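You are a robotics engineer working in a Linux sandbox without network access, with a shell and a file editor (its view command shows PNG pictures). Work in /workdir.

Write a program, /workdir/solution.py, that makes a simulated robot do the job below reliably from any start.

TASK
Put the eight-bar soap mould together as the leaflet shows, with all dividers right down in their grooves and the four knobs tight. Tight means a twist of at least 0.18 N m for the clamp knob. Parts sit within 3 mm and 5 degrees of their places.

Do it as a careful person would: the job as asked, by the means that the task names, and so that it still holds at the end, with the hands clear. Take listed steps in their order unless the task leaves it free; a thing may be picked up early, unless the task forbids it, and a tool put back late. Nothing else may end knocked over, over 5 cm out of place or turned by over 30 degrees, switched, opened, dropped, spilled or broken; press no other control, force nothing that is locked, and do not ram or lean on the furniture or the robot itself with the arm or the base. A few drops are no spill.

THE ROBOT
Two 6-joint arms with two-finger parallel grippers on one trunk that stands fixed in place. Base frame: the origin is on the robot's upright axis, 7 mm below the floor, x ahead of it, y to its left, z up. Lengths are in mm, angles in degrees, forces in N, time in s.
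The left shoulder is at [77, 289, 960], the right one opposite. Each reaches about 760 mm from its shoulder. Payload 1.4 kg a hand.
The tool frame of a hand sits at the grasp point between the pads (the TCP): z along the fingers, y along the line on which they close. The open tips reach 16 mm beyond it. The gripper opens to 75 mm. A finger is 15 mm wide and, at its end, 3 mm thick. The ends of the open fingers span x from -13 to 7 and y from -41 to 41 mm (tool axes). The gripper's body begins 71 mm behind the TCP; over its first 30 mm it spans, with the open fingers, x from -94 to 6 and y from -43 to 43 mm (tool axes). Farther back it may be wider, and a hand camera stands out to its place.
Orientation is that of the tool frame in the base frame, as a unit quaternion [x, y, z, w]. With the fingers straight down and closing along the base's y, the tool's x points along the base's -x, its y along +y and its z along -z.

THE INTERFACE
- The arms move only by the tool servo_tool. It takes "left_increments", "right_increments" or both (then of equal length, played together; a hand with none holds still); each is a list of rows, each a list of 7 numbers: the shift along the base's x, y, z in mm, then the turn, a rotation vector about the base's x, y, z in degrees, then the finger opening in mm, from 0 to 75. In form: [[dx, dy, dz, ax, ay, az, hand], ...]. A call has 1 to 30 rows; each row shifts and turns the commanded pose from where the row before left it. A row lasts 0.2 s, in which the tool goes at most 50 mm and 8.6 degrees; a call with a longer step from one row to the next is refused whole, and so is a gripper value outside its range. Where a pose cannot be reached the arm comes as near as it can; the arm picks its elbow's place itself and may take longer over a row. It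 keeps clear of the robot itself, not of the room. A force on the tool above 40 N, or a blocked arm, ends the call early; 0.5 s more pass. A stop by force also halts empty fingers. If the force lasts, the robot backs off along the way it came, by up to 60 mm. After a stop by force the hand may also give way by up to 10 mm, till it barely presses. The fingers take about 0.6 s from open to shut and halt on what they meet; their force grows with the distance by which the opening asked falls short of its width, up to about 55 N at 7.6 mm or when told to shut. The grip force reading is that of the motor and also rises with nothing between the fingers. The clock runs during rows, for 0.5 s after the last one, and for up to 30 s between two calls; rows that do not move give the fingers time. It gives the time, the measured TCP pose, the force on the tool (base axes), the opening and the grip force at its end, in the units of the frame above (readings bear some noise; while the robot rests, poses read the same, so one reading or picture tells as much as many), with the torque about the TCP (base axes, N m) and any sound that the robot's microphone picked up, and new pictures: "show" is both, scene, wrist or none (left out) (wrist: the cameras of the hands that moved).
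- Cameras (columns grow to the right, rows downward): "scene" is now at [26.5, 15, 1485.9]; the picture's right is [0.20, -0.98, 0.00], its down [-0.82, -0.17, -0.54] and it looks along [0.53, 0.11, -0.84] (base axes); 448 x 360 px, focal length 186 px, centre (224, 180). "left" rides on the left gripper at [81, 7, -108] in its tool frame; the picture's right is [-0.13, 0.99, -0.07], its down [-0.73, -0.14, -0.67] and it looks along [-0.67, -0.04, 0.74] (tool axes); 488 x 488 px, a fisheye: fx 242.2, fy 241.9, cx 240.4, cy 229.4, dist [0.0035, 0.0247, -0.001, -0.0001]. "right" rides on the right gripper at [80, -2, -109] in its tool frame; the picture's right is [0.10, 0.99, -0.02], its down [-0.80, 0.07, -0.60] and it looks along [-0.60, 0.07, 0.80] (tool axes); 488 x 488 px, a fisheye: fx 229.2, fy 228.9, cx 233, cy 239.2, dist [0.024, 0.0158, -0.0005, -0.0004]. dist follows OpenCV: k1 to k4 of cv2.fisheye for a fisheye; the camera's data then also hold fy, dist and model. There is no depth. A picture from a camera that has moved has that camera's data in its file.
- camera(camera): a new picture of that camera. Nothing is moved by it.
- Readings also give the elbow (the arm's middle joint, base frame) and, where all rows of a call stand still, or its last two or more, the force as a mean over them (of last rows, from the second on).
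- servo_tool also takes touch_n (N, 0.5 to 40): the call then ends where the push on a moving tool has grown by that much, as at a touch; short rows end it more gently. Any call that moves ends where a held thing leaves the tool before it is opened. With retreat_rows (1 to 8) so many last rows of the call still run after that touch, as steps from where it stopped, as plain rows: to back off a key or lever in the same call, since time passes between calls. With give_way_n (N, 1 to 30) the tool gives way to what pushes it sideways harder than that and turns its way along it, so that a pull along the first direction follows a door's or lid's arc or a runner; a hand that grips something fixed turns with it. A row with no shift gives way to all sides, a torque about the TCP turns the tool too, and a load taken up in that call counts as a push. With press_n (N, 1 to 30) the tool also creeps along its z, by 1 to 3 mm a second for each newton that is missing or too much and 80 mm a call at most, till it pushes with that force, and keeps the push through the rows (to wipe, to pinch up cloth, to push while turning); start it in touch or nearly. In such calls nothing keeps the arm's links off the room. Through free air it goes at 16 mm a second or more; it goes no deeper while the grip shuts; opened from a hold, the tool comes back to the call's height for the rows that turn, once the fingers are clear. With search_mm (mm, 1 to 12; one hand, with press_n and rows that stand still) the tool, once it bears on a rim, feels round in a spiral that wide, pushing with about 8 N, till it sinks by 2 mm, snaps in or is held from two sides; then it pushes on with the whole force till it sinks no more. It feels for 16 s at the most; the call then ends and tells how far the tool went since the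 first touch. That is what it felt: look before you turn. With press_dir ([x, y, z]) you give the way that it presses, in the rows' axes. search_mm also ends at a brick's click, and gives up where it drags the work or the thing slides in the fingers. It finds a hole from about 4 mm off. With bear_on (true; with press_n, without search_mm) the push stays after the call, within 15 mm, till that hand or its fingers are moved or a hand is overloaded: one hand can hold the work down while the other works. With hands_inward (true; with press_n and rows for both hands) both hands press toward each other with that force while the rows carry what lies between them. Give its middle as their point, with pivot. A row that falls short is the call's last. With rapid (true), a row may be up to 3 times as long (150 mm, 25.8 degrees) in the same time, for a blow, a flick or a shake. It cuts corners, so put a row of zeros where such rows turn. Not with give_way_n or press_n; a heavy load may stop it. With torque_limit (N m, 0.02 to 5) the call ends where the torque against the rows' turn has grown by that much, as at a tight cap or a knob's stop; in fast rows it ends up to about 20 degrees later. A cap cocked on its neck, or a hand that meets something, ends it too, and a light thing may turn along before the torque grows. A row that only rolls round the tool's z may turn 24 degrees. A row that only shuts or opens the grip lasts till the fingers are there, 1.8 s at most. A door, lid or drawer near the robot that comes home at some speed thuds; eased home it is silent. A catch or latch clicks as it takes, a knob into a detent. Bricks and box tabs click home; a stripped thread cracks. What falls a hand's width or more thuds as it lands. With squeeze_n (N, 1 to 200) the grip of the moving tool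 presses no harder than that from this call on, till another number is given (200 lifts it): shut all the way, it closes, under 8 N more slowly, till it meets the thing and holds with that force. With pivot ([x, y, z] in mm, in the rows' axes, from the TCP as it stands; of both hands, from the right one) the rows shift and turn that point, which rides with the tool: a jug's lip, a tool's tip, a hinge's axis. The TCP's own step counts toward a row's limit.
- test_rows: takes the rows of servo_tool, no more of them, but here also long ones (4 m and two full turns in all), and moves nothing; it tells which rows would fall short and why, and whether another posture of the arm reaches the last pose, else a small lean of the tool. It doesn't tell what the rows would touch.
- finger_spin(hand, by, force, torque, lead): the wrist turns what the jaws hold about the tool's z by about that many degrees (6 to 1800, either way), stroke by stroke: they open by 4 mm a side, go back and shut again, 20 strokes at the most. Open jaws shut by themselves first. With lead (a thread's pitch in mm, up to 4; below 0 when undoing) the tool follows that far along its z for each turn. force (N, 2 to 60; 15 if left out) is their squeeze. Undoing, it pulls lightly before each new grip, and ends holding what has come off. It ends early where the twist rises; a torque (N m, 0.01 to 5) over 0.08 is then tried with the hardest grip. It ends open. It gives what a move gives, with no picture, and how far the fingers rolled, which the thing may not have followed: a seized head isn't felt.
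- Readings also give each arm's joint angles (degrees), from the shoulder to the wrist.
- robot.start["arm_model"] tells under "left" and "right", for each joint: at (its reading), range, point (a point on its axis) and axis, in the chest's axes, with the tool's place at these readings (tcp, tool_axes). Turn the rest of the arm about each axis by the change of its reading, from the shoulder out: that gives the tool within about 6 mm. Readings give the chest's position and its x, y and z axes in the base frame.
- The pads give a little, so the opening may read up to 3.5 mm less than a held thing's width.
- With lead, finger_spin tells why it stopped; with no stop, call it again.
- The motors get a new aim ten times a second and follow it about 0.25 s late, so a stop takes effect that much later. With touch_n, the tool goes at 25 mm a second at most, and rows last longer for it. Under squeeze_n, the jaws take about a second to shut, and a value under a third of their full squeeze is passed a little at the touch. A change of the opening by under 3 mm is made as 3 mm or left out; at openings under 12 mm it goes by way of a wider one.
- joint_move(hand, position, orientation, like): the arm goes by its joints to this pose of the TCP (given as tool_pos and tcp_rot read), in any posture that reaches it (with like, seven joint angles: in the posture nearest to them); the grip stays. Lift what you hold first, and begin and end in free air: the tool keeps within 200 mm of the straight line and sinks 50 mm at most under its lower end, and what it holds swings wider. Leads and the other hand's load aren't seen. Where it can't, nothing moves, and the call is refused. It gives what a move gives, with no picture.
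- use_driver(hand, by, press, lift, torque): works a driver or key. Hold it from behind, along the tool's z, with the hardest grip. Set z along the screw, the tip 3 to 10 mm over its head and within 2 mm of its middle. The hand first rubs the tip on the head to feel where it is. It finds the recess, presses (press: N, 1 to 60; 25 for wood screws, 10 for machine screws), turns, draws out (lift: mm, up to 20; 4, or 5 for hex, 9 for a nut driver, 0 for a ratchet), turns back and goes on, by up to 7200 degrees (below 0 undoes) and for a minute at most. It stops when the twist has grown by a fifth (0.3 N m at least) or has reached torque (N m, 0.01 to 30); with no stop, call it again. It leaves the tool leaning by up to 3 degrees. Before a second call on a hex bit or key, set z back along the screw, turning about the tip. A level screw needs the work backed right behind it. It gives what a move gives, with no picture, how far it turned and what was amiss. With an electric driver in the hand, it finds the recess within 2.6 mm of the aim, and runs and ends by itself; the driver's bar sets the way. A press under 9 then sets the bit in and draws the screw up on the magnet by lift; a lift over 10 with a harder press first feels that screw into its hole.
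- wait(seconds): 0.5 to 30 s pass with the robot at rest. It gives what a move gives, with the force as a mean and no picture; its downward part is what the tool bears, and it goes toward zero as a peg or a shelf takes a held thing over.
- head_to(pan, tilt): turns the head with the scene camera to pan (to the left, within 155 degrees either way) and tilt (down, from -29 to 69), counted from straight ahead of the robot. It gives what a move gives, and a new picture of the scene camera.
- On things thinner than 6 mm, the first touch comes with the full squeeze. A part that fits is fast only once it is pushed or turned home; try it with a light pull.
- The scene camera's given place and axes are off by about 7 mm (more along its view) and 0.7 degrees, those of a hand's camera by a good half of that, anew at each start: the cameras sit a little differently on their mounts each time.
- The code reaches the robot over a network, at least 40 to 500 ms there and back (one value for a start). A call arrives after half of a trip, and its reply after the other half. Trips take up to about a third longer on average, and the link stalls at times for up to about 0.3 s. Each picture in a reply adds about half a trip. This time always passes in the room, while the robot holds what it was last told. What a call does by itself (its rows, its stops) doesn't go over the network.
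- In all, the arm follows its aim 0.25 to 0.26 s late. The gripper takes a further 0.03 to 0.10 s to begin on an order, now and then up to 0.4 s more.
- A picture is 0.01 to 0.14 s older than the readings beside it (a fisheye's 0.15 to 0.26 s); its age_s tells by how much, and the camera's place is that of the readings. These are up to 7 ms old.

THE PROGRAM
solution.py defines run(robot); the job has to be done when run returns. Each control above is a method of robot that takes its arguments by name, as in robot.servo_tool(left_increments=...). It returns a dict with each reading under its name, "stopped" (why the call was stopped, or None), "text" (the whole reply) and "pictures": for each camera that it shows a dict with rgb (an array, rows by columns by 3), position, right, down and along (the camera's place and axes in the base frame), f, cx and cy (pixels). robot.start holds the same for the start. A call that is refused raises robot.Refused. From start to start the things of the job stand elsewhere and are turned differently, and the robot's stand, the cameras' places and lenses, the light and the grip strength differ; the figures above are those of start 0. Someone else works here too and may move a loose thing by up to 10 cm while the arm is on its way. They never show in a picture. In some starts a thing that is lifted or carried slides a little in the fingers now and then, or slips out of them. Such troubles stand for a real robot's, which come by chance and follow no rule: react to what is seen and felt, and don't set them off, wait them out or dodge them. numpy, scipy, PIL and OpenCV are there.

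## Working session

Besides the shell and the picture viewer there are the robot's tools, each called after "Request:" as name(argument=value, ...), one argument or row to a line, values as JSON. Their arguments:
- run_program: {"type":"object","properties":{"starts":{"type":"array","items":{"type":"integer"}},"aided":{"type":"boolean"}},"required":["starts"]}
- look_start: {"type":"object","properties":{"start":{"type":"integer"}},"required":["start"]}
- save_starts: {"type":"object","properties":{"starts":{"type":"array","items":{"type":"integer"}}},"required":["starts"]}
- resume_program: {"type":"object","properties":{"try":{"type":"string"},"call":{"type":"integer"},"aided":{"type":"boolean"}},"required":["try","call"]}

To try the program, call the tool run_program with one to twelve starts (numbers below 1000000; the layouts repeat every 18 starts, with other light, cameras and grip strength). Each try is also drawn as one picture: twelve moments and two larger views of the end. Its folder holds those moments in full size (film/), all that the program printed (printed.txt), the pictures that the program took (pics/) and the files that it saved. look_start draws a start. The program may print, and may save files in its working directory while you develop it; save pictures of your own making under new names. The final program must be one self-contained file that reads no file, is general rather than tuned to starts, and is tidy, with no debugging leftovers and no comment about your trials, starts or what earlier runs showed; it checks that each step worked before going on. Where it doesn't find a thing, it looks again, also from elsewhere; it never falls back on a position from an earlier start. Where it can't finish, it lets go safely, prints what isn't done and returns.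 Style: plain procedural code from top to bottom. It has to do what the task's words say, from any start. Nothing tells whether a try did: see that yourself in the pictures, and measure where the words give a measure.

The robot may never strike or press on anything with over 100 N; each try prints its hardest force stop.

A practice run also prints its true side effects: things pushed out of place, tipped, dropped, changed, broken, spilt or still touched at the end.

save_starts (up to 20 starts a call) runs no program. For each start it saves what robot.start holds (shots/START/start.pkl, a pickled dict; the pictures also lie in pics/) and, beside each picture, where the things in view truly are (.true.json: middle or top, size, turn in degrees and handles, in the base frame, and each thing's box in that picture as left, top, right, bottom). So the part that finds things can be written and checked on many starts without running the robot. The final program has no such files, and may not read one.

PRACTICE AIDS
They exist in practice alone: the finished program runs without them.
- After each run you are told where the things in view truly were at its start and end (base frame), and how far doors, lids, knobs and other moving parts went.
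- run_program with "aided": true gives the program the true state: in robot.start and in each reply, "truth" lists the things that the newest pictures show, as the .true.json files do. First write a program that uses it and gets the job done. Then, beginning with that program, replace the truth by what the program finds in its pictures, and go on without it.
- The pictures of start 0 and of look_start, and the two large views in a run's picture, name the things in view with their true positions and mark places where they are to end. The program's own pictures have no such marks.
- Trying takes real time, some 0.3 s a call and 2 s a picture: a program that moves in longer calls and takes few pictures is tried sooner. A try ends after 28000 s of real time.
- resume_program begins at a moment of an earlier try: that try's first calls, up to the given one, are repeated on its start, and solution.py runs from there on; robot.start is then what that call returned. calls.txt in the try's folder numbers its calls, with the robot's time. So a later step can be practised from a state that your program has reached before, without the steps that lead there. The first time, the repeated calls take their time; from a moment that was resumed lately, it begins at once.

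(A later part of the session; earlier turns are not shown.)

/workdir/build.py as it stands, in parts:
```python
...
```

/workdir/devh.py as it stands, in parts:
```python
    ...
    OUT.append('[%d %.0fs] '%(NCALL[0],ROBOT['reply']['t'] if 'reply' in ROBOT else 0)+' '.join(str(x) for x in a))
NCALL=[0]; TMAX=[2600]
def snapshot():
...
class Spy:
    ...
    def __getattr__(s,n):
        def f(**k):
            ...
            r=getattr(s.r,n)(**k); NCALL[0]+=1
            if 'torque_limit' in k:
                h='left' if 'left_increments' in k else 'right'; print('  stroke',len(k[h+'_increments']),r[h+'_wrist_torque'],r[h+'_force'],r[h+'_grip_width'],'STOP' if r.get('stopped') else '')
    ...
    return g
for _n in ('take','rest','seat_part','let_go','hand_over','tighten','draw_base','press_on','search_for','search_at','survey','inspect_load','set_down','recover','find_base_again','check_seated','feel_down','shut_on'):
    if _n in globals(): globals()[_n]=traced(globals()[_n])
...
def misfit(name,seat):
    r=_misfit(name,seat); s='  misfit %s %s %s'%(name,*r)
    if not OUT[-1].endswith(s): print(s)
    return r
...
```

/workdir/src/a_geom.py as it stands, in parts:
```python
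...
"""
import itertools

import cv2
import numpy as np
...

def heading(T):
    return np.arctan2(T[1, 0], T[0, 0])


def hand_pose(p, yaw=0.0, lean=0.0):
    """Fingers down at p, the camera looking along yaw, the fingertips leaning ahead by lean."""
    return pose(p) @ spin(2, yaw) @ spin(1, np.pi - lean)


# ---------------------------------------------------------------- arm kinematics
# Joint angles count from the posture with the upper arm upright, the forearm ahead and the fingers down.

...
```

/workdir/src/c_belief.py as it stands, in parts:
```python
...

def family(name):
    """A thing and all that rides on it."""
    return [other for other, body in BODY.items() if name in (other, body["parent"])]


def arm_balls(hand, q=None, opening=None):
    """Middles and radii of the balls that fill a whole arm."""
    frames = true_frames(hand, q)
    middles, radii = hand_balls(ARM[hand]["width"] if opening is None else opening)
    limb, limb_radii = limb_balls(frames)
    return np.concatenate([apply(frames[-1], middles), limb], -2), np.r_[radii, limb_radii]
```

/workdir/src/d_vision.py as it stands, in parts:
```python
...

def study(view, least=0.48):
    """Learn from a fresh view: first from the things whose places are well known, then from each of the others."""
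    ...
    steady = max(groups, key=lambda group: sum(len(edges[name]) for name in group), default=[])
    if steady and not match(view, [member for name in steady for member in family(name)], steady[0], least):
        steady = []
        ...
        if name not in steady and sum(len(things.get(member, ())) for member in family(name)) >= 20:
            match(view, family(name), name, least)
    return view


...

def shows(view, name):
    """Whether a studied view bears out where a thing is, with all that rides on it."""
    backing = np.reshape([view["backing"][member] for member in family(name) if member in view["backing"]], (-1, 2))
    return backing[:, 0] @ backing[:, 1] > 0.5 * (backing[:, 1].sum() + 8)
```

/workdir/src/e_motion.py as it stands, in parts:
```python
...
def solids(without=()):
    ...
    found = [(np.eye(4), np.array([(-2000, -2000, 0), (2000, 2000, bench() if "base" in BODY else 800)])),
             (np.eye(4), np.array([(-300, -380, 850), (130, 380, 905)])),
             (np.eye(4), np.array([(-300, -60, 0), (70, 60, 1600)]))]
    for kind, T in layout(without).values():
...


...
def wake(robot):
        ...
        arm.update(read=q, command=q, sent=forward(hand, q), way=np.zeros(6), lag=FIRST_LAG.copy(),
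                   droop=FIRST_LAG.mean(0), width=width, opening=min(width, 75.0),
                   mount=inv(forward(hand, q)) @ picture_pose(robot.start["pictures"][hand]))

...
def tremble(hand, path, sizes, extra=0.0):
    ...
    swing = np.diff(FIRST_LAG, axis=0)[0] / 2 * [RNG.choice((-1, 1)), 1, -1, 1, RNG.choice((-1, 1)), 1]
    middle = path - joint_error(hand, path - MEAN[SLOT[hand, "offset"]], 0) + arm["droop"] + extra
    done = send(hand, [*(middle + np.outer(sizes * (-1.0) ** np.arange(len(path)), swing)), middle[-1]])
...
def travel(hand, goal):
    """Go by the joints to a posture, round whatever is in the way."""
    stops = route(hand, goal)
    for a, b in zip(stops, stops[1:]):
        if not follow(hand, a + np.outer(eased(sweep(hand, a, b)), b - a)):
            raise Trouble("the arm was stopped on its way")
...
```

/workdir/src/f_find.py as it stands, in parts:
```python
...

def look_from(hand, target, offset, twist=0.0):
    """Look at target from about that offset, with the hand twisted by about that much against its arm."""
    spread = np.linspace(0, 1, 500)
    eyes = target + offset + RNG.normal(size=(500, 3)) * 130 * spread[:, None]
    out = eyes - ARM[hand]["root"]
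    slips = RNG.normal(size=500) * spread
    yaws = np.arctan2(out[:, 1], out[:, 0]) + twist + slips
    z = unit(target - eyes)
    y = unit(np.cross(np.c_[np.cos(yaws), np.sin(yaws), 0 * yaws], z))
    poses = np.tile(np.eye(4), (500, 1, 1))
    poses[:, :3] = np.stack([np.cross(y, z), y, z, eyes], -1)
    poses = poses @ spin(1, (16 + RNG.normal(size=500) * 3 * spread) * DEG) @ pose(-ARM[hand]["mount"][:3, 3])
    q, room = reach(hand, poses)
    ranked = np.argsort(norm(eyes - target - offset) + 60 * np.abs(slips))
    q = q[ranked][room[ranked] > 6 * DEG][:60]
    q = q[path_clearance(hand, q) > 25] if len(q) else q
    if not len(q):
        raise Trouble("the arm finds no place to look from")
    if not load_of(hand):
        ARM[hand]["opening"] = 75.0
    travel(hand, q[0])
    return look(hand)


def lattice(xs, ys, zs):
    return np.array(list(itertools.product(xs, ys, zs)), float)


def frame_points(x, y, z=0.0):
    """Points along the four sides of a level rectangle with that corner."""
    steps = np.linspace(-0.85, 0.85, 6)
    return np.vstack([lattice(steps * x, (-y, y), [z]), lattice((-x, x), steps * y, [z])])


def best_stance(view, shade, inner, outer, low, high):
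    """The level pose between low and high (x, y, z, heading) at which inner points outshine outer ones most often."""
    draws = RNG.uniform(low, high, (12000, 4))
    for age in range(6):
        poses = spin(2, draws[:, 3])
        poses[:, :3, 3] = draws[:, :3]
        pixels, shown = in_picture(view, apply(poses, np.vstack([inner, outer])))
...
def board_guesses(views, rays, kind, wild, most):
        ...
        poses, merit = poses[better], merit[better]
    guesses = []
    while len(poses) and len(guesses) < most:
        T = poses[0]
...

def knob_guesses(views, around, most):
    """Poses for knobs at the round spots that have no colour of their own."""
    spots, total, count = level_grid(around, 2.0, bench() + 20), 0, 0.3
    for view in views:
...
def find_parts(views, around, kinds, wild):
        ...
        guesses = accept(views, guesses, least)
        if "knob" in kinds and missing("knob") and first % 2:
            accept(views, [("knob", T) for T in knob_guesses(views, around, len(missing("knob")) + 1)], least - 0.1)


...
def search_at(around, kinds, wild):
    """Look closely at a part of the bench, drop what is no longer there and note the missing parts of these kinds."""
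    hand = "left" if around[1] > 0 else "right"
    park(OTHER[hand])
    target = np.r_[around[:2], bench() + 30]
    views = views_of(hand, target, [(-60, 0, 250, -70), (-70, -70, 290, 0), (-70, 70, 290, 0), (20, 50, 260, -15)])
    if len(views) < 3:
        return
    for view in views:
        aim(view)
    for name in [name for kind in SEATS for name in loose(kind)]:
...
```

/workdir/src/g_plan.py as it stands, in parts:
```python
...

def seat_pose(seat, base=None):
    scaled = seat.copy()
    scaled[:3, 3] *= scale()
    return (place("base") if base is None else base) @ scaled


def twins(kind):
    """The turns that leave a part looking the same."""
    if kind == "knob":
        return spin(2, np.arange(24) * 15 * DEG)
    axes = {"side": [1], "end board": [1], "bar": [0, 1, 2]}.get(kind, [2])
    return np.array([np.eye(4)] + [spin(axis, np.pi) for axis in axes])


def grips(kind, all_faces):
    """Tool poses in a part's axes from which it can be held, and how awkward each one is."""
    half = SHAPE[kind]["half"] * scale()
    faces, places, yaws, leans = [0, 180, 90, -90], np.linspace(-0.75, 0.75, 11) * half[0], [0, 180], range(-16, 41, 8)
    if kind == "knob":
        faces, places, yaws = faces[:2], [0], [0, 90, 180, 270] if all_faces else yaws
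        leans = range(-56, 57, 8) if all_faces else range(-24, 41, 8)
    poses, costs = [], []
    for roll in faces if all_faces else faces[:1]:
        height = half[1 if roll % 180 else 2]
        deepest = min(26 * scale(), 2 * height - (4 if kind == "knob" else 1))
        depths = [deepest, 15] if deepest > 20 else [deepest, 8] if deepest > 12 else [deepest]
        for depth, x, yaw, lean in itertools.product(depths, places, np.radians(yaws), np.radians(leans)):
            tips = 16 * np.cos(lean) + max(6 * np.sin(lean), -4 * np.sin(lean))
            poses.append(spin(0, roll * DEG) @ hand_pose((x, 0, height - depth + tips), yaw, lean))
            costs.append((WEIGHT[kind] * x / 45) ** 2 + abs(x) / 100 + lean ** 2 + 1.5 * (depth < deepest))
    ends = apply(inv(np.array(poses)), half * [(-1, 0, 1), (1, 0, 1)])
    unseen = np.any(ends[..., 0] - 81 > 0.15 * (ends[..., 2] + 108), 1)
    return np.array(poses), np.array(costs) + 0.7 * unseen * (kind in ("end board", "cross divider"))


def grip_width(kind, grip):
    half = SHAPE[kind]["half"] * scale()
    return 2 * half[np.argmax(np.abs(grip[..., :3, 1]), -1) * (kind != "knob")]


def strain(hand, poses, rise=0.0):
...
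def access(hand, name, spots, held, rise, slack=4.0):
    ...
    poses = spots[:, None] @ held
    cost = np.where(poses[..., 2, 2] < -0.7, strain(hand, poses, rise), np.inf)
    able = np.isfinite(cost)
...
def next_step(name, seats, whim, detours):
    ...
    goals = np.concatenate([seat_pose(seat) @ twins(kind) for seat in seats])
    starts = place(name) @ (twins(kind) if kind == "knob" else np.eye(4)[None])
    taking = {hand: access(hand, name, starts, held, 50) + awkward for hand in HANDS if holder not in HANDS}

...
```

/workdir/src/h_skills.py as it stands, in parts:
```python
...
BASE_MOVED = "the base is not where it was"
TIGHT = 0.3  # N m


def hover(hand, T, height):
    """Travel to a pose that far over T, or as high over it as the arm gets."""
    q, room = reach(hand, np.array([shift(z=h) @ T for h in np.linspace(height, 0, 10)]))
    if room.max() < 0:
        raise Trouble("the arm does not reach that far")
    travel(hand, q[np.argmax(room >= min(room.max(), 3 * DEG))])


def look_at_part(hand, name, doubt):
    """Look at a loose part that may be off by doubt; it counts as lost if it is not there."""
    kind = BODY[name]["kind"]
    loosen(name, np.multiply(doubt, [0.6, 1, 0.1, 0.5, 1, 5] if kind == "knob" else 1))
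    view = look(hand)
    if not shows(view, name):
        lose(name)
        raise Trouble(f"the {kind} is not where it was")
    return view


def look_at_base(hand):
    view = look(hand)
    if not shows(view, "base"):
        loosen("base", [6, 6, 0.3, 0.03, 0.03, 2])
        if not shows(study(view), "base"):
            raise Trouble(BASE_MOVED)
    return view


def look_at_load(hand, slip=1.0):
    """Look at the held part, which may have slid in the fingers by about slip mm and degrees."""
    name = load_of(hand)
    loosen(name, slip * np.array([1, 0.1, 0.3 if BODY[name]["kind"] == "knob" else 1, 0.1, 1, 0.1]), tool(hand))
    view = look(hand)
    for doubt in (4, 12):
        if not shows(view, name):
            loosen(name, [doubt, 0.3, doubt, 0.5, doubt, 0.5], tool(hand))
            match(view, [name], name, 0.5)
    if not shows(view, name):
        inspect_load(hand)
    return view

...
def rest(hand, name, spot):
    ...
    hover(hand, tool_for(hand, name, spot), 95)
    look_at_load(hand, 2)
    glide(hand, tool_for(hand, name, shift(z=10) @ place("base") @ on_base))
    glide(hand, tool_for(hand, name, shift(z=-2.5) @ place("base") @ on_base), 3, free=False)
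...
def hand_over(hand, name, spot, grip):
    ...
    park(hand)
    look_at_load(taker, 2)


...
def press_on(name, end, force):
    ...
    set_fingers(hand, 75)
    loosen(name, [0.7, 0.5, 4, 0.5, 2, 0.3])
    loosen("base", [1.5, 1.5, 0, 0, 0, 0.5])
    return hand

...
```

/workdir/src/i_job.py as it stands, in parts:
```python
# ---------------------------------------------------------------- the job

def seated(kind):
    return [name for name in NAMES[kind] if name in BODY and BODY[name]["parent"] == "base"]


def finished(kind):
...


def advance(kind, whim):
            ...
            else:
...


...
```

View /workdir/tmp/a.png

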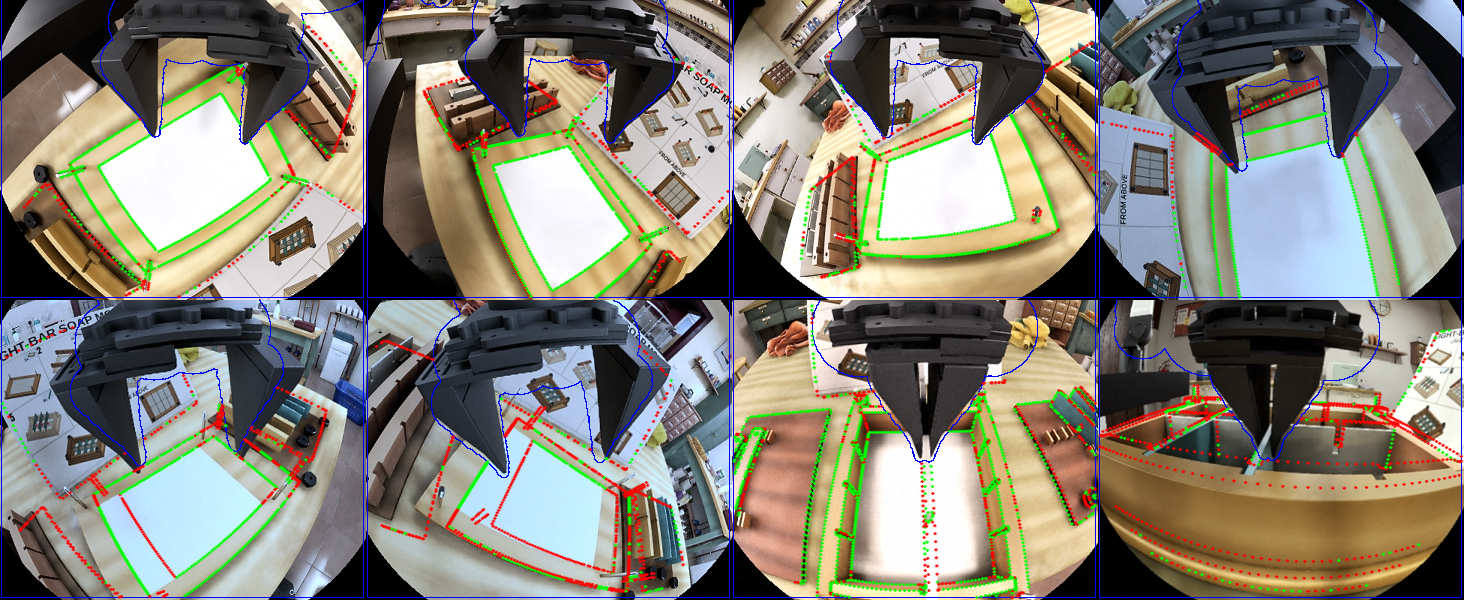

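```bash
cd /workdir && cat > e1.py <<'EOF'
from ed import *
sub('a',"import itertools\n","import itertools\nimport re\n")
put('a','''
def heading(T):
    return np.arctan2(T[1, 0], T[0, 0])


def raised(T, height):
    """Tool poses moved by height along the steepest way that lies between the fingers."""
    across, out = T[..., :3, 1], np.array(T)
    out[..., :3, 3] += height * unit(UP - across[..., 2:] * across)
    return out
''')
put('c','''
def family(name):
    """A thing and all that rides on it."""
    return [other for other, body in BODY.items() if name in (other, body["parent"])]


def jostle():
    """Admit that a touch may have shifted the base and the parts on it."""
    doubts = {"base": [1.2, 1.2, 0, 0, 0, 0.4], "knob": [0.1, 0.1, 0, 0.2, 0.2, 0], "bar": [0.3, 0.3, 0.1, 0.3, 0, 0.2]}
    for name in family("base"):
        creep = 1.0 * ("divider" in name)
        loosen(name, doubts.get(BODY[name]["kind"], [0.3, 0.3, 0.6 * creep, 0.6, 0.3 * creep, 0.1]))


def doubt_arm(hand, times):
    """Admit that an arm may be bent by so many times its usual wobble."""
    COV[SLOT[hand, "wobble"], SLOT[hand, "wobble"]] += np.diag((times * ARM_DOUBTS["wobble"]) ** 2)
''')
sub('d','''            match(view, family(name), name, least)
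    return view''','''            match(view, family(name), name, enough(name))
    return view''')
sub('d',"def study(view, least=0.48):","def study(view):")
sub('d',"steady[0], least):","steady[0], 0.48):")
put('d','''
def shows(view, name):
    """Whether a studied view bears out where a thing is, with all that rides on it."""
    backing = np.reshape([view["backing"][member] for member in family(name) if member in view["backing"]], (-1, 2))
    return backing[:, 0] @ backing[:, 1] >= enough(name) * (backing[:, 1].sum() + 8)


def enough(name):
    """The share of a thing's edges that must show; those of the black knobs are often faint."""
    return 0.4 if "knob" in name else 0.48
''')
sub('e',"(-300, -380, 850), (130, 380, 905)","(-300, -405, 825), (158, 405, 925)")
sub('e',"(-300, -60, 0), (70, 60, 1600)","(-300, -75, 0), (85, 75, 1600)")
sub('e',"droop=FIRST_LAG.mean(0), width","droop=FIRST_LAG.mean(0), tweak=np.zeros(6), width")
sub('e','+ arm["droop"] + extra','+ arm["droop"] + arm["tweak"] + extra')
sub('e','''    stops = route(hand, goal)
''','''    stops = route(hand, goal)
    ARM[hand]["tweak"] = np.zeros(6)
''')
put('e','''
def send(hand, commands, openings=(), **options):
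    """Run through joint commands, one a row, the first ones with these openings. Tells whether all of them ran."""
    arm, rows, poses = ARM[hand], [], [ARM[hand]["sent"]]
    units, pace = np.array([1, 1, 1, DEG, DEG, DEG]), 3 if options.get("rapid") else 1
    for command, opening in itertools.zip_longest(commands, openings, fillvalue=arm["opening"]):
        step = gap(poses[-1], forward(hand, command)) / units
        parts = 1 + int(max(norm(step[:3]) / 48, norm(step[3:]) / 8.4) / pace)
        step = np.round(step / parts, 1)
        for _ in range(parts):
            rows.append([*map(float, step), float(opening)])
            poses.append(nudge(poses[-1], step * units))
    for first in range(0, len(rows), 30):
        reply = order("servo_tool", **{f"{hand}_increments": rows[first:first + 30]}, **options)
        sent, done = where_it_ended(hand, reply, poses[first:first + 31])
        arm.update(sent=sent, command=inverse(hand, sent)[0])
        if load_of(hand) and not still_holds(hand):
            raise Trouble(f"the {load_of(hand)} slipped out of the fingers")
        if not done:
            return False
    arm["command"] = commands[-1]
    return True


def where_it_ended(hand, reply, poses):
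    """The commanded pose after a call that was to go through these poses, and whether it ran to its end."""
    short = re.search(r"out of reach.*row (\\d+):.*short by ([\\d.]+) mm and ([\\d.]+) deg", reply["text"])
    if short and not reply["stopped"]:
        before, after = poses[int(short[1]) - 1:][:2]
        step = gap(after, before)
        share = (float(short[2]) + float(short[3])) / (norm(step[:3]) + norm(step[3:]) / DEG + 1e-6)
        return nudge(after, step * min(share, 1)), False
    if reply["stopped"] or "out of reach" in reply["text"]:
        return forward(hand, ARM[hand]["read"]), False
    return poses[-1], True


def ease_to(hand, T):
    """Bring the tool to a pose close by with a fading tremor, and learn from what is left."""
    arm, q = ARM[hand], postures(hand, [T])
    if tremble(hand, np.repeat(q, 10, 0), np.linspace(1.8, 0.4, 10)):
        arm["tweak"] = np.clip(arm["tweak"] + 0.45 * np.clip(q[0] - joints(hand), -DEG, DEG), -0.7 * DEG, 0.7 * DEG)
        arm["droop"] = np.clip(arm["droop"] + 0.15 * arm["tweak"], *(0.7 * FIRST_LAG))
        arm["tweak"] *= 0.85


def set_fingers(hand, opening, **options):
    ARM[hand]["opening"] = float(np.clip(opening, 0, 75))
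    send(hand, [ARM[hand]["command"]] * 2, **options)


def close_gently(hand, width):
    """Shut the fingers in small steps on something that wide, so that they do not knock it."""
    openings = np.arange(width - 2.9, ARM[hand]["width"] - 3.2, 3.2)[::-1]
    openings = openings[openings > 3.2]
    ARM[hand]["opening"] = 0.0
    send(hand, [ARM[hand]["command"]] * (len(openings) + 3), openings, squeeze_n=200)
''')
put('f','''
def look_from(hand, target, offset, twist=0.0):
    """Look at target from about that offset, with the hand twisted by about that much against its arm."""
    spread = np.linspace(0, 1.5, 1500)
    eyes = target + offset + RNG.normal(size=(len(spread), 3)) * 120 * spread[:, None]
    out = eyes - ARM[hand]["root"]
    slips = RNG.normal(size=len(spread)) * spread
    yaws = np.arctan2(out[:, 1], out[:, 0]) + twist + slips
    z = unit(target - eyes)
    y = unit(np.cross(np.c_[np.cos(yaws), np.sin(yaws), 0 * yaws], z))
    poses = np.tile(np.eye(4), (len(spread), 1, 1))
    poses[:, :3] = np.stack([np.cross(y, z), y, z, eyes], -1)
    poses = poses @ spin(1, (16 + RNG.normal(size=len(spread)) * 3 * spread) * DEG) @ pose(-ARM[hand]["mount"][:3, 3])
    q, room = reach(hand, poses)
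    able = (room > 6 * DEG) & (z[:, 2] < -0.45) & (norm(eyes - target) > 0.7 * norm(offset))
    q = q[able][np.argsort((norm(eyes - target - offset) + 60 * np.abs(slips))[able])]
    for first in range(0, len(q), 30):
        clear = first + np.flatnonzero(path_clearance(hand, q[first:first + 30]) > 22)
        if len(clear):
            if not load_of(hand):
                ARM[hand]["opening"] = 75.0
            travel(hand, q[clear[0]])
            return look(hand)
    raise Trouble("the arm finds no place to look from")


def find_base_again():
    """Find the base, with all that is on it, after it has been moved."""
    hand = nearer_hand(place("base")[:3, 3])
    park(OTHER[hand])
    for doubt in (12, 40, 50, 60):
        loosen("base", [doubt, doubt, 0.3, 0.03, 0.03, doubt / 4])
        if all(shows(look_from(hand, place("base")[:3, 3], RNG.normal(size=3) * 25 + (-70, y, 310)), "base")
               for y in (-50, 50)):
            return
    raise Trouble("the base is not to be seen")


def nearer_hand(point):
    return "left" if point[1] > 0 else "right"


def learn_arm(hand):
    """Learn an arm's errors from three views of the base; they count only if all three fit."""
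    stances = np.array([(-80, 60, 300, 0), (-30, 0, 270, -50), (-130, 130, 240, 50)], float)
    mean, cov = MEAN.copy(), COV.copy()
    park(OTHER[hand])
    for least in (0.7, 0.67, 0.64, 0.6, 0.56):
        views = views_of(hand, place("base")[:3, 3], stances)
        if sum(view["backing"].get("base", [0])[0] > least for view in views) == len(stances):
            return learn_white(views)
        MEAN[:], COV[:] = mean, cov
        stances = np.roll(stances, 1, 0) + RNG.normal(size=stances.shape) * 12
    raise Trouble("the base is not to be seen")
''')
sub('f','''        park(OTHER[hand])
        views = views_of(hand, place("base")[:3, 3], [(-30, 0, 250, -50), (-80, 60, 290, 0), (-130, 130, 230, 50)])
        views = [view for view in views if shows(view, "base")]
        if not views:
            raise Trouble("the base is not to be seen")
        learn_white(views)
''','''        learn_arm(hand)
''')
sub('f','''    hand = "left" if around[1] > 0 else "right"
''','''    hand = nearer_hand(around)
''')
sub('f','''def knob_guesses(views, around, most):
    """Poses for knobs at the round spots that have no colour of their own."""
    spots, total, count = level_grid(around, 2.0, bench() + 20), 0, 0.3''','''def knob_guesses(views, around, height, most):
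    """Poses for knobs at the round spots, about that high over the bench, that have no colour of their own."""
    spots, total, count = level_grid(around, 2.0, bench() + height), 0, 0.3''')
sub('f','''    guesses = []
    for first, least in enumerate(''','''    at_mould = norm(around[:2] - place("base")[:2, 3]) < 190
    guesses = [(kind, polish(views, kind, shift(z=share * ENTRY[kind]) @ seat_pose(seat),
                             [1, 1, ENTRY[kind] / 5, 1, 2, 20 if kind == "knob" else 0.4]))
               for kind in kinds if at_mould for seat in free_seats(kind) for share in (0.1, 0.6)]
    for first, least in enumerate(''')
sub('f','''        if "knob" in kinds and missing("knob") and first % 2:
            accept(views, [("knob", T) for T in knob_guesses(views, around, len(missing("knob")) + 1)], least - 0.1)
''','''        for height in (20, 78)[:1 + at_mould]:
            if "knob" in kinds and missing("knob") and first % 2:
                found = knob_guesses(views, around, height, len(missing("knob")) + 1)
                accept(views, [("knob", T) for T in found], least - 0.1)
''')
put('g','''
def seat_pose(seat, base=None):
    scaled = seat.copy()
    scaled[:3, 3] *= scale()
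    return (place("base") if base is None else base) @ scaled


def seated(kind):
    return [name for name in NAMES[kind] if name in BODY and BODY[name]["parent"] == "base"]


def free_seats(kind):
    return [seat for seat in SEATS[kind] if not any(np.allclose(BODY[name]["seat"], seat) for name in seated(kind))]


def strain(hand, poses, rise=0.0):
    """How near the joints come to their limits at these tool poses and rise mm above them; inf: out of reach."""
    room = np.minimum(reach(hand, poses)[1], reach(hand, raised(poses, rise))[1]) / DEG
    return np.where(room > 3, (np.maximum(14 - room, 0) / 8) ** 2, np.inf)


def seating_cost(hand, name, goals, held):
    """Cost of putting a part in its seat, for each of its twin poses there and each grip."""
    kind = BODY[name]["kind"]
    cost = access(hand, name, goals, held, ENTRY[kind] * scale() + 14, 5.0)
    if kind == "knob":
        for side in (-1, 1):
            cost += np.minimum(strain(hand, (goals @ spin(2, side * 35 * DEG))[:, None] @ held), 2)
    return cost


def taking_ways(name, held):
    """Poses into which the closing fingers may square a loose part, and what that costs with each grip."""
    T, kind = place(name), BODY[name]["kind"]
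    if kind == "knob":
        return T @ twins(kind), np.zeros((1, len(held)))
    lean = np.arctan2(T[2, 1], T[2, 2])
    skews = np.array([0, 10, 20] if 25 * DEG < abs(lean) < 78 * DEG else [0]) * DEG
    rim = shift(z=half_size(name)[2] - 8)
    costs = np.outer((skews / 0.2) ** 2, np.where(held[:, 2, 2] < -0.5, 1, 1000))
    return T @ rim @ spin(0, -np.sign(lean) * skews) @ inv(rim), costs
''')
sub('g','''    starts = place(name) @ (twins(kind) if kind == "knob" else np.eye(4)[None])
    taking = {hand: access(hand, name, starts, held, 50) + awkward for hand in HANDS if holder not in HANDS}''','''    starts, skewing = taking_ways(name, held)
    taking = {hand: access(hand, name, starts, held, 50) + awkward + skewing for hand in HANDS if holder not in HANDS}''')
sub('g',"cost = np.where(poses[..., 2, 2] < -0.7, strain(hand, poses, rise), np.inf)","""slant = poses[..., 2, 2] + 1
    cost = np.where(slant < 0.55, strain(hand, poses, rise) + (8 * np.maximum(slant - 0.25, 0)) ** 2, np.inf)""")
drop('i','seated') if False else None
sub('i','''def seated(kind):
    return [name for name in NAMES[kind] if name in BODY and BODY[name]["parent"] == "base"]


''','')
drop('h','set_down')
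sub('h',"TIGHT = 0.3  # N m","TIGHT = 0.32  # N m, as read with the wrist's friction in it")
put('h','''
def hover(hand, T, height):
    """Travel to a pose that far over T, or as high over it as the arm gets."""
    q, room = reach(hand, np.array([raised(T, h) for h in np.linspace(height, 0, 10)]))
    if room.max() < 0:
        raise Trouble("the arm does not reach that far")
    travel(hand, q[np.argmax(room >= min(room.max(), 3 * DEG))])


def look_at_part(hand, name, doubt):
    """Look at a loose part that may be off by doubt."""
    kind = BODY[name]["kind"]
    loosen(name, np.multiply(doubt, [0.6, 1, 0.1, 0.5, 1, 5] if kind == "knob" else 1))
    if tilt(kind, place(name)) > 8 * DEG:
        loosen(name, np.multiply(doubt, [0, 0, 1, 4, 10 if kind == "knob" else 1, 0]))
    view = look(hand)
    if not shows(view, name):
        raise Trouble(f"the {kind} is not where it was")
    return view


def look_at_base(hand, view=None):
    """Make sure of the base's place, in a new view or in the one just taken."""
    view = view or look(hand)
    if not shows(view, "base"):
        loosen("base", [6, 6, 0.3, 0.03, 0.03, 2])
        doubt_arm(hand, 6)
        if not shows(study(view), "base"):
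            raise Trouble(BASE_MOVED)
    return view


def look_at_load(hand, slip=1.0, wider=()):
    """Look at the held part, which may have slid in the fingers by about slip mm and degrees, or by a wider doubt."""
    name = load_of(hand)
    loosen(name, slip * np.array([1, 0.1, 0.3 if BODY[name]["kind"] == "knob" else 1, 0.1, 1, 0.1]), tool(hand))
    view = look(hand)
    for doubt in wider:
        share, cov = view["backing"].get(name, [0])[0], COV.copy()
        if share < 0.6:
            loosen(name, [doubt, 0.3, doubt, 0.5, doubt, 0.5], tool(hand))
            if not match(view, [name], name, max(share + 0.1, enough(name) + 0.08)):
                COV[:] = cov
    return view


def inspect_load(hand):
    """Look at a held board from the side, with the other hand's camera. Tells whether it was made out."""
    name, other, seen = load_of(hand), OTHER[hand], False
    for attempt in range(3 * (BODY[name]["kind"] != "knob")):
        T = place(name)
        across = tool(hand)[:3, 1] * np.sign(tool(hand)[:3, 1] @ (ARM[other]["root"] - T[:3, 3]))
        toward = unit((ARM[other]["root"] - T[:3, 3]) * [1, 1, 0])
        loosen(name, [5, 0.3, 3, 0.5, 3 + 8 * attempt, 0.5], tool(hand))
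        with contextlib.suppress(Trouble):
            seen = shows(look_from(other, T[:3, 3], 110 * across + 120 * toward + (130 + 40 * attempt) * UP), name)
        if seen:
            break
    park(other)
    return seen


def check_load(hand):
    """See how a part that has just been taken sits in the fingers."""
    name = load_of(hand)
    if not shows(look_at_load(hand, 1.5, (4, 12)), name) and not inspect_load(hand):
        put_away(hand)
        raise Trouble(f"the {name} does not sit in the fingers as it should")


def shut_on(hand, name):
    """Close the fingers on a part; it then lies square between them."""
    grip = inv(place(name)) @ tool(hand)
    width = float(grip_width(BODY[name]["kind"], grip))
    close_gently(hand, width)
    if not max(width - 4.5, 1.0) < ARM[hand]["width"] < width + 2.5:
        raise Trouble(f"the fingers did not close on the {name}")
    ARM[hand]["held width"] = ARM[hand]["width"]
    attach(name, hand)
    skew = np.abs(grip[1:3, 1]).min() / DEG
    loosen(name, [1, 4, 0.7 + skew / 5, 4 + skew, 1.5, 4], tool(hand))
    square_up(hand, name)


def take(name, hand, grip):
    """Pick a part up."""
    kind = BODY[name]["kind"]
    BODY[name]["suspect"] = True
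    park(OTHER[hand])
    ARM[hand]["opening"] = 75.0
    hover(hand, place(name) @ grip, 75)
    check_way_round(look_at_part(hand, name, [5, 3, 2, 1.5, 0.5, 1.5]), name)
    T, width = place(name) @ grip, float(grip_width(kind, grip))
    slacks = np.array([8.0, 6, 5, 4, 3, 2])
    room = finger_room(np.tile(shift(z=5) @ T, (6, 1, 1)), width + 2 * slacks, solids([name]))
    ARM[hand]["opening"] = width + 2 * slacks[np.argmax(np.minimum(room, slacks))]
    corners = apply(place(name), lattice((-1, 1), (-1, 1), (-1, 1)) * half_size(name)) - T[:3, 3]
    above = min((corners @ (raised(T, 1) - T)[:3, 3]).max() + 28, 45)
    glide(hand, raised(T, above))
    look_at_part(hand, name, [1, 1, 0.3, 0.3, 0.1, 0.5])
    T = place(name) @ grip
    trim(hand, raised(T, above - 2), 1.5)
    glide(hand, T, 5)
    if trim(hand, T, 1.2, tries=1) > 5:
        raise Trouble(f"the fingers did not get round the {name}")
    if np.ptp(corners[:, 2]) < 8:
        q = np.repeat(postures(hand, [shift(z=-1) @ T]), 6, 0)
        tremble(hand, q, np.linspace(1.5, 0.5, 6), bend_for(hand, q, -2 * UP))
    elif tool(hand)[2, 3] - T[2, 3] > 0.2 * np.ptp(corners[:, 2]):
        ease_to(hand, shift(z=-1) @ T)
    shut_on(hand, name)
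    on_mould = np.all(np.abs(apply(inv(place("base")), [T[:3, 3]])[0, :2]) < half_size("base")[:2])
    if not on_mould:
        ARM[hand]["free spot"] = T[:2, 3]
    lift(hand, 80 if on_mould else 60, 8)
    check_load(hand)
    BODY[name]["suspect"] = False


def let_go(hand, name, parent):
    relax(hand)
    attach(name, parent)
    set_fingers(hand, max(ARM[hand]["width"] + 10, 13))
    loosen(name, [1.5, 1.5, 2, 2, 1, 1])
    jostle()
    lift(hand, 55)
    set_fingers(hand, 75)


def rest(hand, name, spot):
    """Stand a part down on the mould for a new grip."""
    on_base = inv(place("base")) @ spot
    hover(hand, tool_for(hand, name, spot), 95)
    look_at_base(hand, look_at_load(hand, 2, (5, 12)))
    glide(hand, tool_for(hand, name, shift(z=10) @ place("base") @ on_base))
    glide(hand, tool_for(hand, name, shift(z=-2.5) @ place("base") @ on_base), 3, free=False)
    let_go(hand, name, None)
    look(hand)


def put_away(hand):
    """Lay the load down where this hand last took something."""
    name, tray = load_of(hand), FURNISHINGS[HANDS.index(hand)]
    x, y = ARM[hand].get("free spot", place(tray)[:2, 3])
    attitude = levelled(BODY[name]["kind"], place(name))
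    attitude[:3, 3] = 0, 0, np.abs(attitude[2, :3]) @ half_size(name)
    moves = lattice((0, -40, 40), (0, -40, 40), range(-180, 180, 15))
    spots = np.array([pose((x + dx, y + dy, levels()[1] + 1), (0, 0, turn * DEG)) @ attitude for dx, dy, turn in moves])
    middles, radii = thing_balls(name)
    room = clearance(apply(shift(z=8) @ spots, middles), radii, solids([name]), 8.0)
    cost = access(hand, name, spots, (inv(place(name)) @ tool(hand))[None], 50)[:, 0] - room + norm(moves) / 40
    T = tool_for(hand, name, spots[cost.argmin()]) if cost.min() < np.inf else hand_pose((x, y, bench() + 50))
    park(OTHER[hand])
    hover(hand, T, 70)
    glide(hand, T, 6, free=False)
    let_go(hand, name, None)
    lose(name)


def line_up(hand, name, goal, within):
    """Bring a held part to goal(), by the pictures."""
    ends = half_size(name) * [(-1, 0, -1), (1, 0, -1)]
    for attempt in range(5):
        ease_to(hand, tool_for(hand, name, goal()))
        if attempt in (0, 3):
            look_at_base(hand, look_at_load(hand, 0.4))
        if norm((apply(place(name), ends) - apply(goal(), ends)) * [1, 1, 0.2]).max() < within + 0.3 * attempt:
            break


def feel_down(hand, name, T, top, bottom, size, force=0.0, rows=29):
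    """Lower a held part from top to bottom mm over T, trembling and circling by up to size mm, and see where it is."""
    k = np.arange(1, rows + 1)
    swell = size * np.minimum(k / (0.7 * rows), 1) * np.minimum((rows - k) / 3, 1)
    phase = k * 0.55 + RNG.uniform(0, 2 * np.pi)
    twist = np.sin(k * 0.95) * 0.6 / max(half_size(name)[0], 80)
    steps = np.c_[0.7 * np.sin(phase), np.cos(phase), 0 * k, 0 * k, 0 * k, twist] * swell[:, None]
    grip = inv(place(name)) @ tool(hand)
    path = postures(hand, [shift(z=z) @ T @ pose(step[:3], step[3:]) @ grip
                           for z, step in zip(np.linspace(top, bottom, rows), steps)])
    push = bend_for(hand, path, -force * UP) * np.interp(k, (0, rows / 2, rows - 2, rows), (0, 1, 1, 0))[:, None]
    tremble(hand, path, 1.3 * np.minimum((rows + 1 - k) / 4, 1), push)
    jostle()
    doubt_arm(hand, 2)
    look_at_load(hand, 1 + force / 10)


def misfit(name, seat):
    """How far each end of a part is from its seat on the base: sideways, and upward."""
    goals, T = seat_pose(seat) @ twins(BODY[name]["kind"]), place(name)
    likeness = np.einsum("nij,ij->n", goals[:, :3, :3], T[:3, :3])
    ends = half_size(name) * [(-1, 0, 0), (1, 0, 0)] * (BODY[name]["kind"] != "knob")
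    miss = apply(T, ends) - apply(goals[likeness.argmax()], ends)
    return norm(miss[:, :2]) + 100 * (likeness.max() < 2.9), miss[:, 2]


def has_entered(name, seat):
    """Whether a part is on its studs or in its grooves with both ends."""
    aside, heights = misfit(name, seat)
    depths = ENTRY[BODY[name]["kind"]] * scale() - heights
    return aside.max() < 4.5 and depths.min() > 3 and depths.mean() > 4


def seat_part(hand, name, spot):
    """Put a held part onto its studs or into its grooves, and push it home."""
    kind = BODY[name]["kind"]
    on_base, entry = inv(place("base")) @ spot, ENTRY[kind] * scale()
    seat = BODY[name]["seat"] = min(SEATS[kind], key=lambda other: norm((seat_pose(other) - spot)[:3, 3]))

    def over(height):
        return shift(z=height) @ place("base") @ on_base

    def found_its_way():
        for top, size, force in ((3, 2.0, 0), (-5, 3.5, 2), (-6, 1.5, 6)):
            if force < 5 or misfit(name, seat)[1].max() < entry - 1:
                feel_down(hand, name, over(entry), top, -9, size, force)
            if has_entered(name, seat):
                return True
        return False

    park(OTHER[hand])
    hover(hand, tool_for(hand, name, over(entry + 12)), 35)
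    jostle()
    look_at_base(hand, look_at_load(hand, 2, (5, 12)))
    for attempt in range(4):
        glide(hand, tool_for(hand, name, over(entry + 8)), 8)
        if attempt == 2:
            inspect_load(hand)
        elif attempt:
            look_at_load(hand, 3, (6,))
        line_up(hand, name, lambda: over(entry + 6), 1.3)
        if found_its_way():
            break
    else:
        BODY[name]["failures"] = BODY[name].get("failures", 0) + 1
        raise Trouble(f"the {kind} did not go in")
    if kind != "knob":
        feel_down(hand, name, over(0), entry - 8, -3, 0.5, 8 if "divider" in kind else 3, rows=int(9 + entry / 4))
        for force in (8, 14, 20):
            heights = misfit(name, seat)[1]
            if heights.mean() < 2.0 or np.ptp(heights) > 8:
                break
            feel_down(hand, name, over(0), heights.mean(), -1, 0.7, force, rows=14)
    let_go(hand, name, "base")


def measure_seated(hand, name, closely):
    """Look at a part on the base; gives the height of each end over its seat."""
    seat = BODY[name]["seat"]
    for attempt in range(int(closely), 4):
        if attempt > 1:
            set_place(name, seat_pose(seat), "base")
        if attempt:
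            hand = nearer_hand(place(name)[:3, 3] + (0, 80 * SIGN[hand], 0))
            park(OTHER[hand])
            loosen(name, [1, 0.7, 2 * attempt ** 2, 1, attempt, 20 if "knob" in name else 0.4])
        view = look_from(hand, place(name)[:3, 3], RNG.normal(size=3) * 30 + (-90, 0, 190)) if attempt else None
        if shows(look_at_base(hand, view), name) and has_entered(name, seat):
            return misfit(name, seat)[1]
    lose(name)
    raise Trouble(f"the {name} is not in its seat")


def check_seated(name):
    """See that a part is right down in its seat, and press it there if it is not."""
    hand = min(HANDS, key=lambda other: norm((tool(other) - place(name))[:3, 3]))
    slack = 1.2 if "divider" in name else 2.0
    heights = measure_seated(hand, name, norm((tool(hand) - place(name))[:3, 3]) > 220)
    if slack < heights.max() < 2.5:
        heights = measure_seated(hand, name, True)
    for force in (12, 18, 24, 30, 30):
        if heights.max() < slack:
            break
        hand = press_on(name, np.clip((heights[1] - heights[0]) / 2, -1, 1), force)
        before, heights = heights, measure_seated(hand, name, False)
        if before.sum() - heights.sum() < 1:
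            slack = min(slack + 0.7, 3)
    if heights.max() > 3:
        raise Trouble(f"the {name} does not go down")
    if "divider" not in name:
        level = shift(z=-heights.mean()) @ levelled(BODY[name]["kind"], place(name))
        assume(name, level, "base", [np.inf, np.inf, 0.2, np.inf, 0.1, np.inf])


def tighten(name):
    """Screw a knob down, stroke by stroke, till it holds against the twist that makes it tight."""
    seat, wide = BODY[name]["seat"], 32 * scale() + 12
    hand, lean, first, last = best_stroke(name, seat)
    middle = (first + last) / 2

    def yaw():
        T = tool(hand)
        return middle + (np.arctan2(-T[0, 1], T[1, 1]) - middle + np.pi) % (2 * np.pi) - np.pi

    def turn(start, end, speed, **options):
        yaws = start + (end - start) * eased(abs(end - start) / (speed * DEG))
        return follow(hand, postures(hand, [knob_grip(seat, height, a, lean) for a in yaws]), rapid=True, **options)

    def grip_at(angle, check):
        set_fingers(hand, wide)
        turn(yaw(), angle, 20)
        if check:
            loosen(name, [0.5, 0.5, 1.5, 1, 1, 20])
            jostle()
            look_at_base(hand)
        trim(hand, knob_grip(seat, height, angle, lean), 2.5, tries=1)
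        set_fingers(hand, 0, squeeze_n=20)
        if ARM[hand]["width"] > 32 * scale():
            set_fingers(hand, 0)
        if not 24 * scale() < ARM[hand]["width"] < 33 * scale():
            raise Trouble("the fingers did not close on the knob")

    def holds_twist():
        if yaw() - last < 0.25 * (first - last):
            grip_at(middle + 0.2 * (first - last), True)
        steps = np.arange(yaw(), last, -10 * DEG)[:7]
        for count, (start, end) in enumerate(zip(steps, steps[1:])):
            turn(start, end, 6)
            twist = ROBOT["reply"][f"{hand}_wrist_torque"][2]
            if twist >= TIGHT or (count and twist < 0.12):
                return twist >= TIGHT
        return False

    park(OTHER[hand])
    ARM[hand]["opening"] = 75.0
    hover(hand, knob_grip(seat, 5, middle, lean), 35)
    loosen(name, [0.5, 0.5, 2, 1, 1, 20])
    look_at_base(hand)
    height = np.clip(measure_seated(hand, name, False).mean() - 1, 0, 5)
    park(OTHER[hand])
    ARM[hand]["opening"] = wide
    hover(hand, knob_grip(seat, height, middle, lean), 30)
    glide(hand, knob_grip(seat, height, middle, lean), 8)
    for stroke in range(int(12 * 2 * np.pi / (first - last))):
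        grip_at(first, stroke % 4 == 0)
        free = turn(yaw(), last, 16, torque_limit=0.22)
        height = max(height - (first - yaw()) / (2 * np.pi), 0)
        if not free and holds_twist():
            break
    else:
        raise Trouble("the knob does not come tight")
    relax(hand)
    set_fingers(hand, wide, squeeze_n=200)
    lift(hand, 45)
    set_fingers(hand, 75)
    set_place(name, seat_pose(seat), "base")
    loosen(name, [0.5, 0.5, 2.5, 1, 1, 20])
    for _ in range(6):
        jostle()
    if measure_seated(hand, name, False).mean() > 3:
        raise Trouble("the knob is not down on the bar")
''')
sub('h','''    loosen(name, [0.5, 0.5, 2, 1, 1, 20])
    look_at_base(hand)
''','''    loosen(name, [0.5, 0.5, 2, 1, 1, 20])
''')
sub('h',"""    for _ in range(6):
        jostle()
""","""    jostle(2.0)
""")
sub('c','def jostle():','def jostle(times=1.0):')
sub('c','loosen(name, doubts.get(BODY[name]["kind"], [0.3, 0.3, 0.6 * creep, 0.6, 0.3 * creep, 0.1]))','loosen(name, times * np.array(doubts.get(BODY[name]["kind"], [0.3, 0.3, 0.6 * creep, 0.6, 0.3 * creep, 0.1])))')
sub('h','''    loosen(name, [0.7, 0.5, 4, 0.5, 2, 0.3])
    loosen("base", [1.5, 1.5, 0, 0, 0, 0.5])
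''','''    loosen(name, [0.7, 0.5, 2 + 0.5 * misfit(name, BODY[name]["seat"])[1].max(), 0.5, 2, 0.3])
    jostle()
''')
sub('h','''    look_at_load(hand, 2)
    ARM[taker]''','''    look_at_load(hand, 2, (5, 12))
    ARM[taker]''')
sub('h',"    look_at_load(taker, 2)\n","    check_load(taker)\n")
sub('a',"import itertools\n","import contextlib\nimport itertools\n")
open('src/i_job.py','w').write('''# ---------------------------------------------------------------- the job

def finished(kind):
    return sum(BODY[name].get("home", False) for name in seated(kind))


def take_stock(kind):
    """Count the loose parts that lie in a seat as seated, and those that could not be taken as lost."""
    for name in loose(kind):
        seats = [seat for seat in free_seats(kind) if has_entered(name, seat)]
        if seats:
            BODY[name]["seat"] = seats[0]
            attach(name, "base")
        elif BODY[name].get("suspect"):
            lose(name)


def advance(kind, whim):
    """Do the next step toward getting one more part of a kind home."""
    take_stock(kind)
    for name in seated(kind):
        if not BODY[name].get("home"):
            tighten(name) if kind == "knob" else check_seated(name)
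            BODY[name]["home"] = True
            return
    held = [name for name in map(load_of, HANDS) if name]
    if not held and missing(kind):
        return search_for(kind)
    steps = {name: next_step(name, free_seats(kind), whim, False) for name in held or loose(kind)}
    if min(step["cost"] for step in steps.values()) > 6:
        steps = {name: next_step(name, free_seats(kind), whim, True) for name in steps}
    name = min(steps, key=lambda key: steps[key]["cost"])
    step = steps[name]
    if np.isinf(step["cost"]) or BODY[name].get("failures", 0) >= 2 or BODY[name]["kind"] != kind:
        put_away(step["hand"]) if held else lose(name)
        raise Trouble(f"there is no way to get a {kind} to its seat")
    if step["do"] == "take":
        take(name, step["hand"], step["grip"])
    elif step["do"] == "rest":
        rest(step["hand"], name, step["spot"])
    elif step["do"] == "pass":
        hand_over(step["hand"], name, step["spot"], step["grip"])
    else:
        seat_part(step["hand"], name, step["spot"])


def recover(trouble):
    """Get both hands clear after a trouble. A part that is in its seat stays there."""
    for hand in HANDS:
        name = load_of(hand)
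        if name:
            order("wait", seconds=0.6)
            if not still_holds(hand):
                lose(name)
            elif "seat" in BODY[name] and has_entered(name, BODY[name]["seat"]):
                let_go(hand, name, "base")
    for hand in sorted(HANDS, key=lambda hand: bool(load_of(hand))):
        back_off(hand)
    if str(trouble) == BASE_MOVED:
        find_base_again()


def persist(step, done, patience):
    """Repeat step(number of troubles so far) till done(), recovering from each trouble. Tells whether it got there."""
    troubles, pending = 0, None
    for _ in range(12 * patience):
        try:
            if pending:
                trouble, pending = pending, None
                recover(trouble)
            elif done() or troubles > patience:
                break
            else:
                step(troubles)
        except (Trouble, ROBOT["robot"].Refused, ValueError) as trouble:
            print("Trouble:", trouble)
            troubles, pending = troubles + 1, trouble if troubles <= patience else None
    return done()


def complete(kind, count):
    """Get that many parts of a kind home."""
    if not persist(lambda troubles: advance(kind, min(troubles, 3)), lambda: finished(kind) >= count, 12):
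        raise Trouble(f"a {kind} could not be put in")


def recheck_dividers(limit):
    """Work on the knobs shakes the dividers up: see again to those that seem more than limit mm high."""
    for kind in ("cross divider", "long divider"):
        for name in seated(kind):
            BODY[name]["home"] = misfit(name, BODY[name]["seat"])[1].mean() < limit
        complete(kind, COUNT[kind])


def assemble():
    if not persist(lambda _: survey(), lambda: len(LAST_SEEN) == len(SEATS), 3):
        raise Trouble("the kit was not found")
    persist(lambda _: draw_base(better_stand()), lambda: better_stand() is None, 1)
    for kind in SEATS:
        for count in range(COUNT[kind]):
            if kind == "knob":
                recheck_dividers(1.0)
            complete(kind, count + 1)
    recheck_dividers(-np.inf)


def run(robot):
    wake(robot)
    try:
        assemble()
    except Trouble as trouble:
        print("Giving up:", trouble)
    for hand in sorted(HANDS, key=lambda hand: bool(load_of(hand))):
        for action in [put_away] * bool(load_of(hand)) + [back_off, park]:
            with contextlib.suppress(Trouble, robot.Refused):
                action(hand)
    for kind in SEATS:
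        if finished(kind) < COUNT[kind]:
            print(f"Not done: {COUNT[kind] - finished(kind)} x {kind}")
''')
sub('devh.py',"'set_down'","'put_away','recheck_dividers','learn_arm'")
sub('devh.py',"    if not OUT[-1].endswith(s): print(s)","    if not OUT[-1].endswith(s) and r[0].max()<30: print(s)")
sub('devh.py',"if 'torque_limit' in k:","if 'torque_limit' in k or (k.get('rapid') and k.get('left_increments',k.get('right_increments'))[0][6]==0):")
sub('devh.py',"TMAX=[2600]","TMAX=[2500]")
EOF
python e1.py && python build.py && cat > t1.py <<'EOF'
from dev import *
for st,i in ((1,344),(8,520),(6,741),(2,846),(4,751)):
    L=getlog(14,st); restore(L[cams(L,0,i+1)[-1]][3])
    for n,b in list(BODY.items()):
        if 'seat' in b: b['seat']=SEATS[b['kind']][b['seat']]
        if b['parent'] in HANDS: forget(n)
    kind='cross divider' if st in(1,8) else 'knob'
    if st in (1,8):
        t=[t for e in L[:i+1] for t in e[2].get('truth',[]) if t['name']=='cross divider' and t['tilt']>20][-1]; print(t)
        for n in loose(kind): forget(n)
        T=tpose(t)[1]; T[:3,3]+=place('base')[:3,3]-basetruth(L,i)[0][:3,3]
        for sg in (1,-1):
            n=missing(kind)[0]; add_thing(n,kind,T@spin(0,sg*t['tilt']*DEG),[0]*6)
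            for det in (False,True):
                t0=time.time(); s=next_step(n,free_seats(kind),0,det); G=place(n)@s['grip']; print(st,sg,det,s['hand'],'%.1f'%s['cost'],s['then']['do'],s['grip'][:3,3],G[:3,2],'%.1fs'%(time.time()-t0))
            forget(n)
    else:
        for n in loose(kind):
            s=next_step(n,free_seats(kind),0,False); G=place(n)@s['grip']; print(st,n,s['hand'],'%.1f'%s['cost'],G[:3,3],'cam',apply(G,[(88,0,-115)])[0])
EOF
python t1.py
```

```text
2572 lines
{'name': 'cross divider', 'centre': [488.0, -334.0, 765.0], 'size': [165.0, 4.0, 43.0], 'yaw': 171.0, 'tilt': 58, 'foot_top_z': [751.0, 778.0]}
1 1 False right 2.8 seat [49.61 -0.04 13.17] [ 0.3  -0.73 -0.61] 0.1s
1 1 True right 2.8 seat [49.61 -0.04 13.17] [ 0.3  -0.73 -0.61] 0.5s
1 -1 False right 2.8 seat [49.61  0.04 13.17] [ 0.51  0.61 -0.61] 0.1s
1 -1 True right 2.8 seat [49.61  0.04 13.17] [ 0.51  0.61 -0.61] 0.5s
{'name': 'cross divider', 'centre': [439.0, -281.0, 767.0], 'size': [172.0, 4.0, 45.0], 'yaw': -30.0, 'tilt': 43, 'foot_top_z': [749.0, 785.0]}
8 1 False right 1.5 seat [-26.03  -0.31  12.7 ] [ 0.69  0.14 -0.71] 0.1s
8 1 True right 1.5 seat [-26.03  -0.31  12.7 ] [ 0.69  0.14 -0.71] 0.5s
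8 -1 False left 1.2 seat [-52.06   0.    12.98] [ 0.04 -0.74 -0.67] 0.1s
8 -1 True left 1.2 seat [-52.06   0.    12.98] [ 0.04 -0.74 -0.67] 0.5s
6 knob 3 right 0.3 [ 292.21 -310.46  760.67] cam [ 194.5  -389.46  832.64]
6 knob 4 right 0.3 [ 263.07 -357.13  759.8 ] cam [ 172.71 -456.92  813.17]
2 knob 2 right 0.0 [ 237.27 -203.89  765.23] cam [ 200.8  -112.97  871.87]
2 knob 3 right 0.0 [ 248.59 -273.09  764.94] cam [ 207.13 -348.51  881.4 ]
2 knob 4 right 0.0 [ 266.83 -417.76  756.74] cam [ 276.53 -349.05  883.84]
4 knob 3 right 0.1 [ 265.9  -325.93  762.36] cam [ 203.22 -422.9   849.75]
4 knob 4 right 0.1 [ 260.56 -396.92  762.5 ] cam [ 164.17 -460.52  849.87]
```

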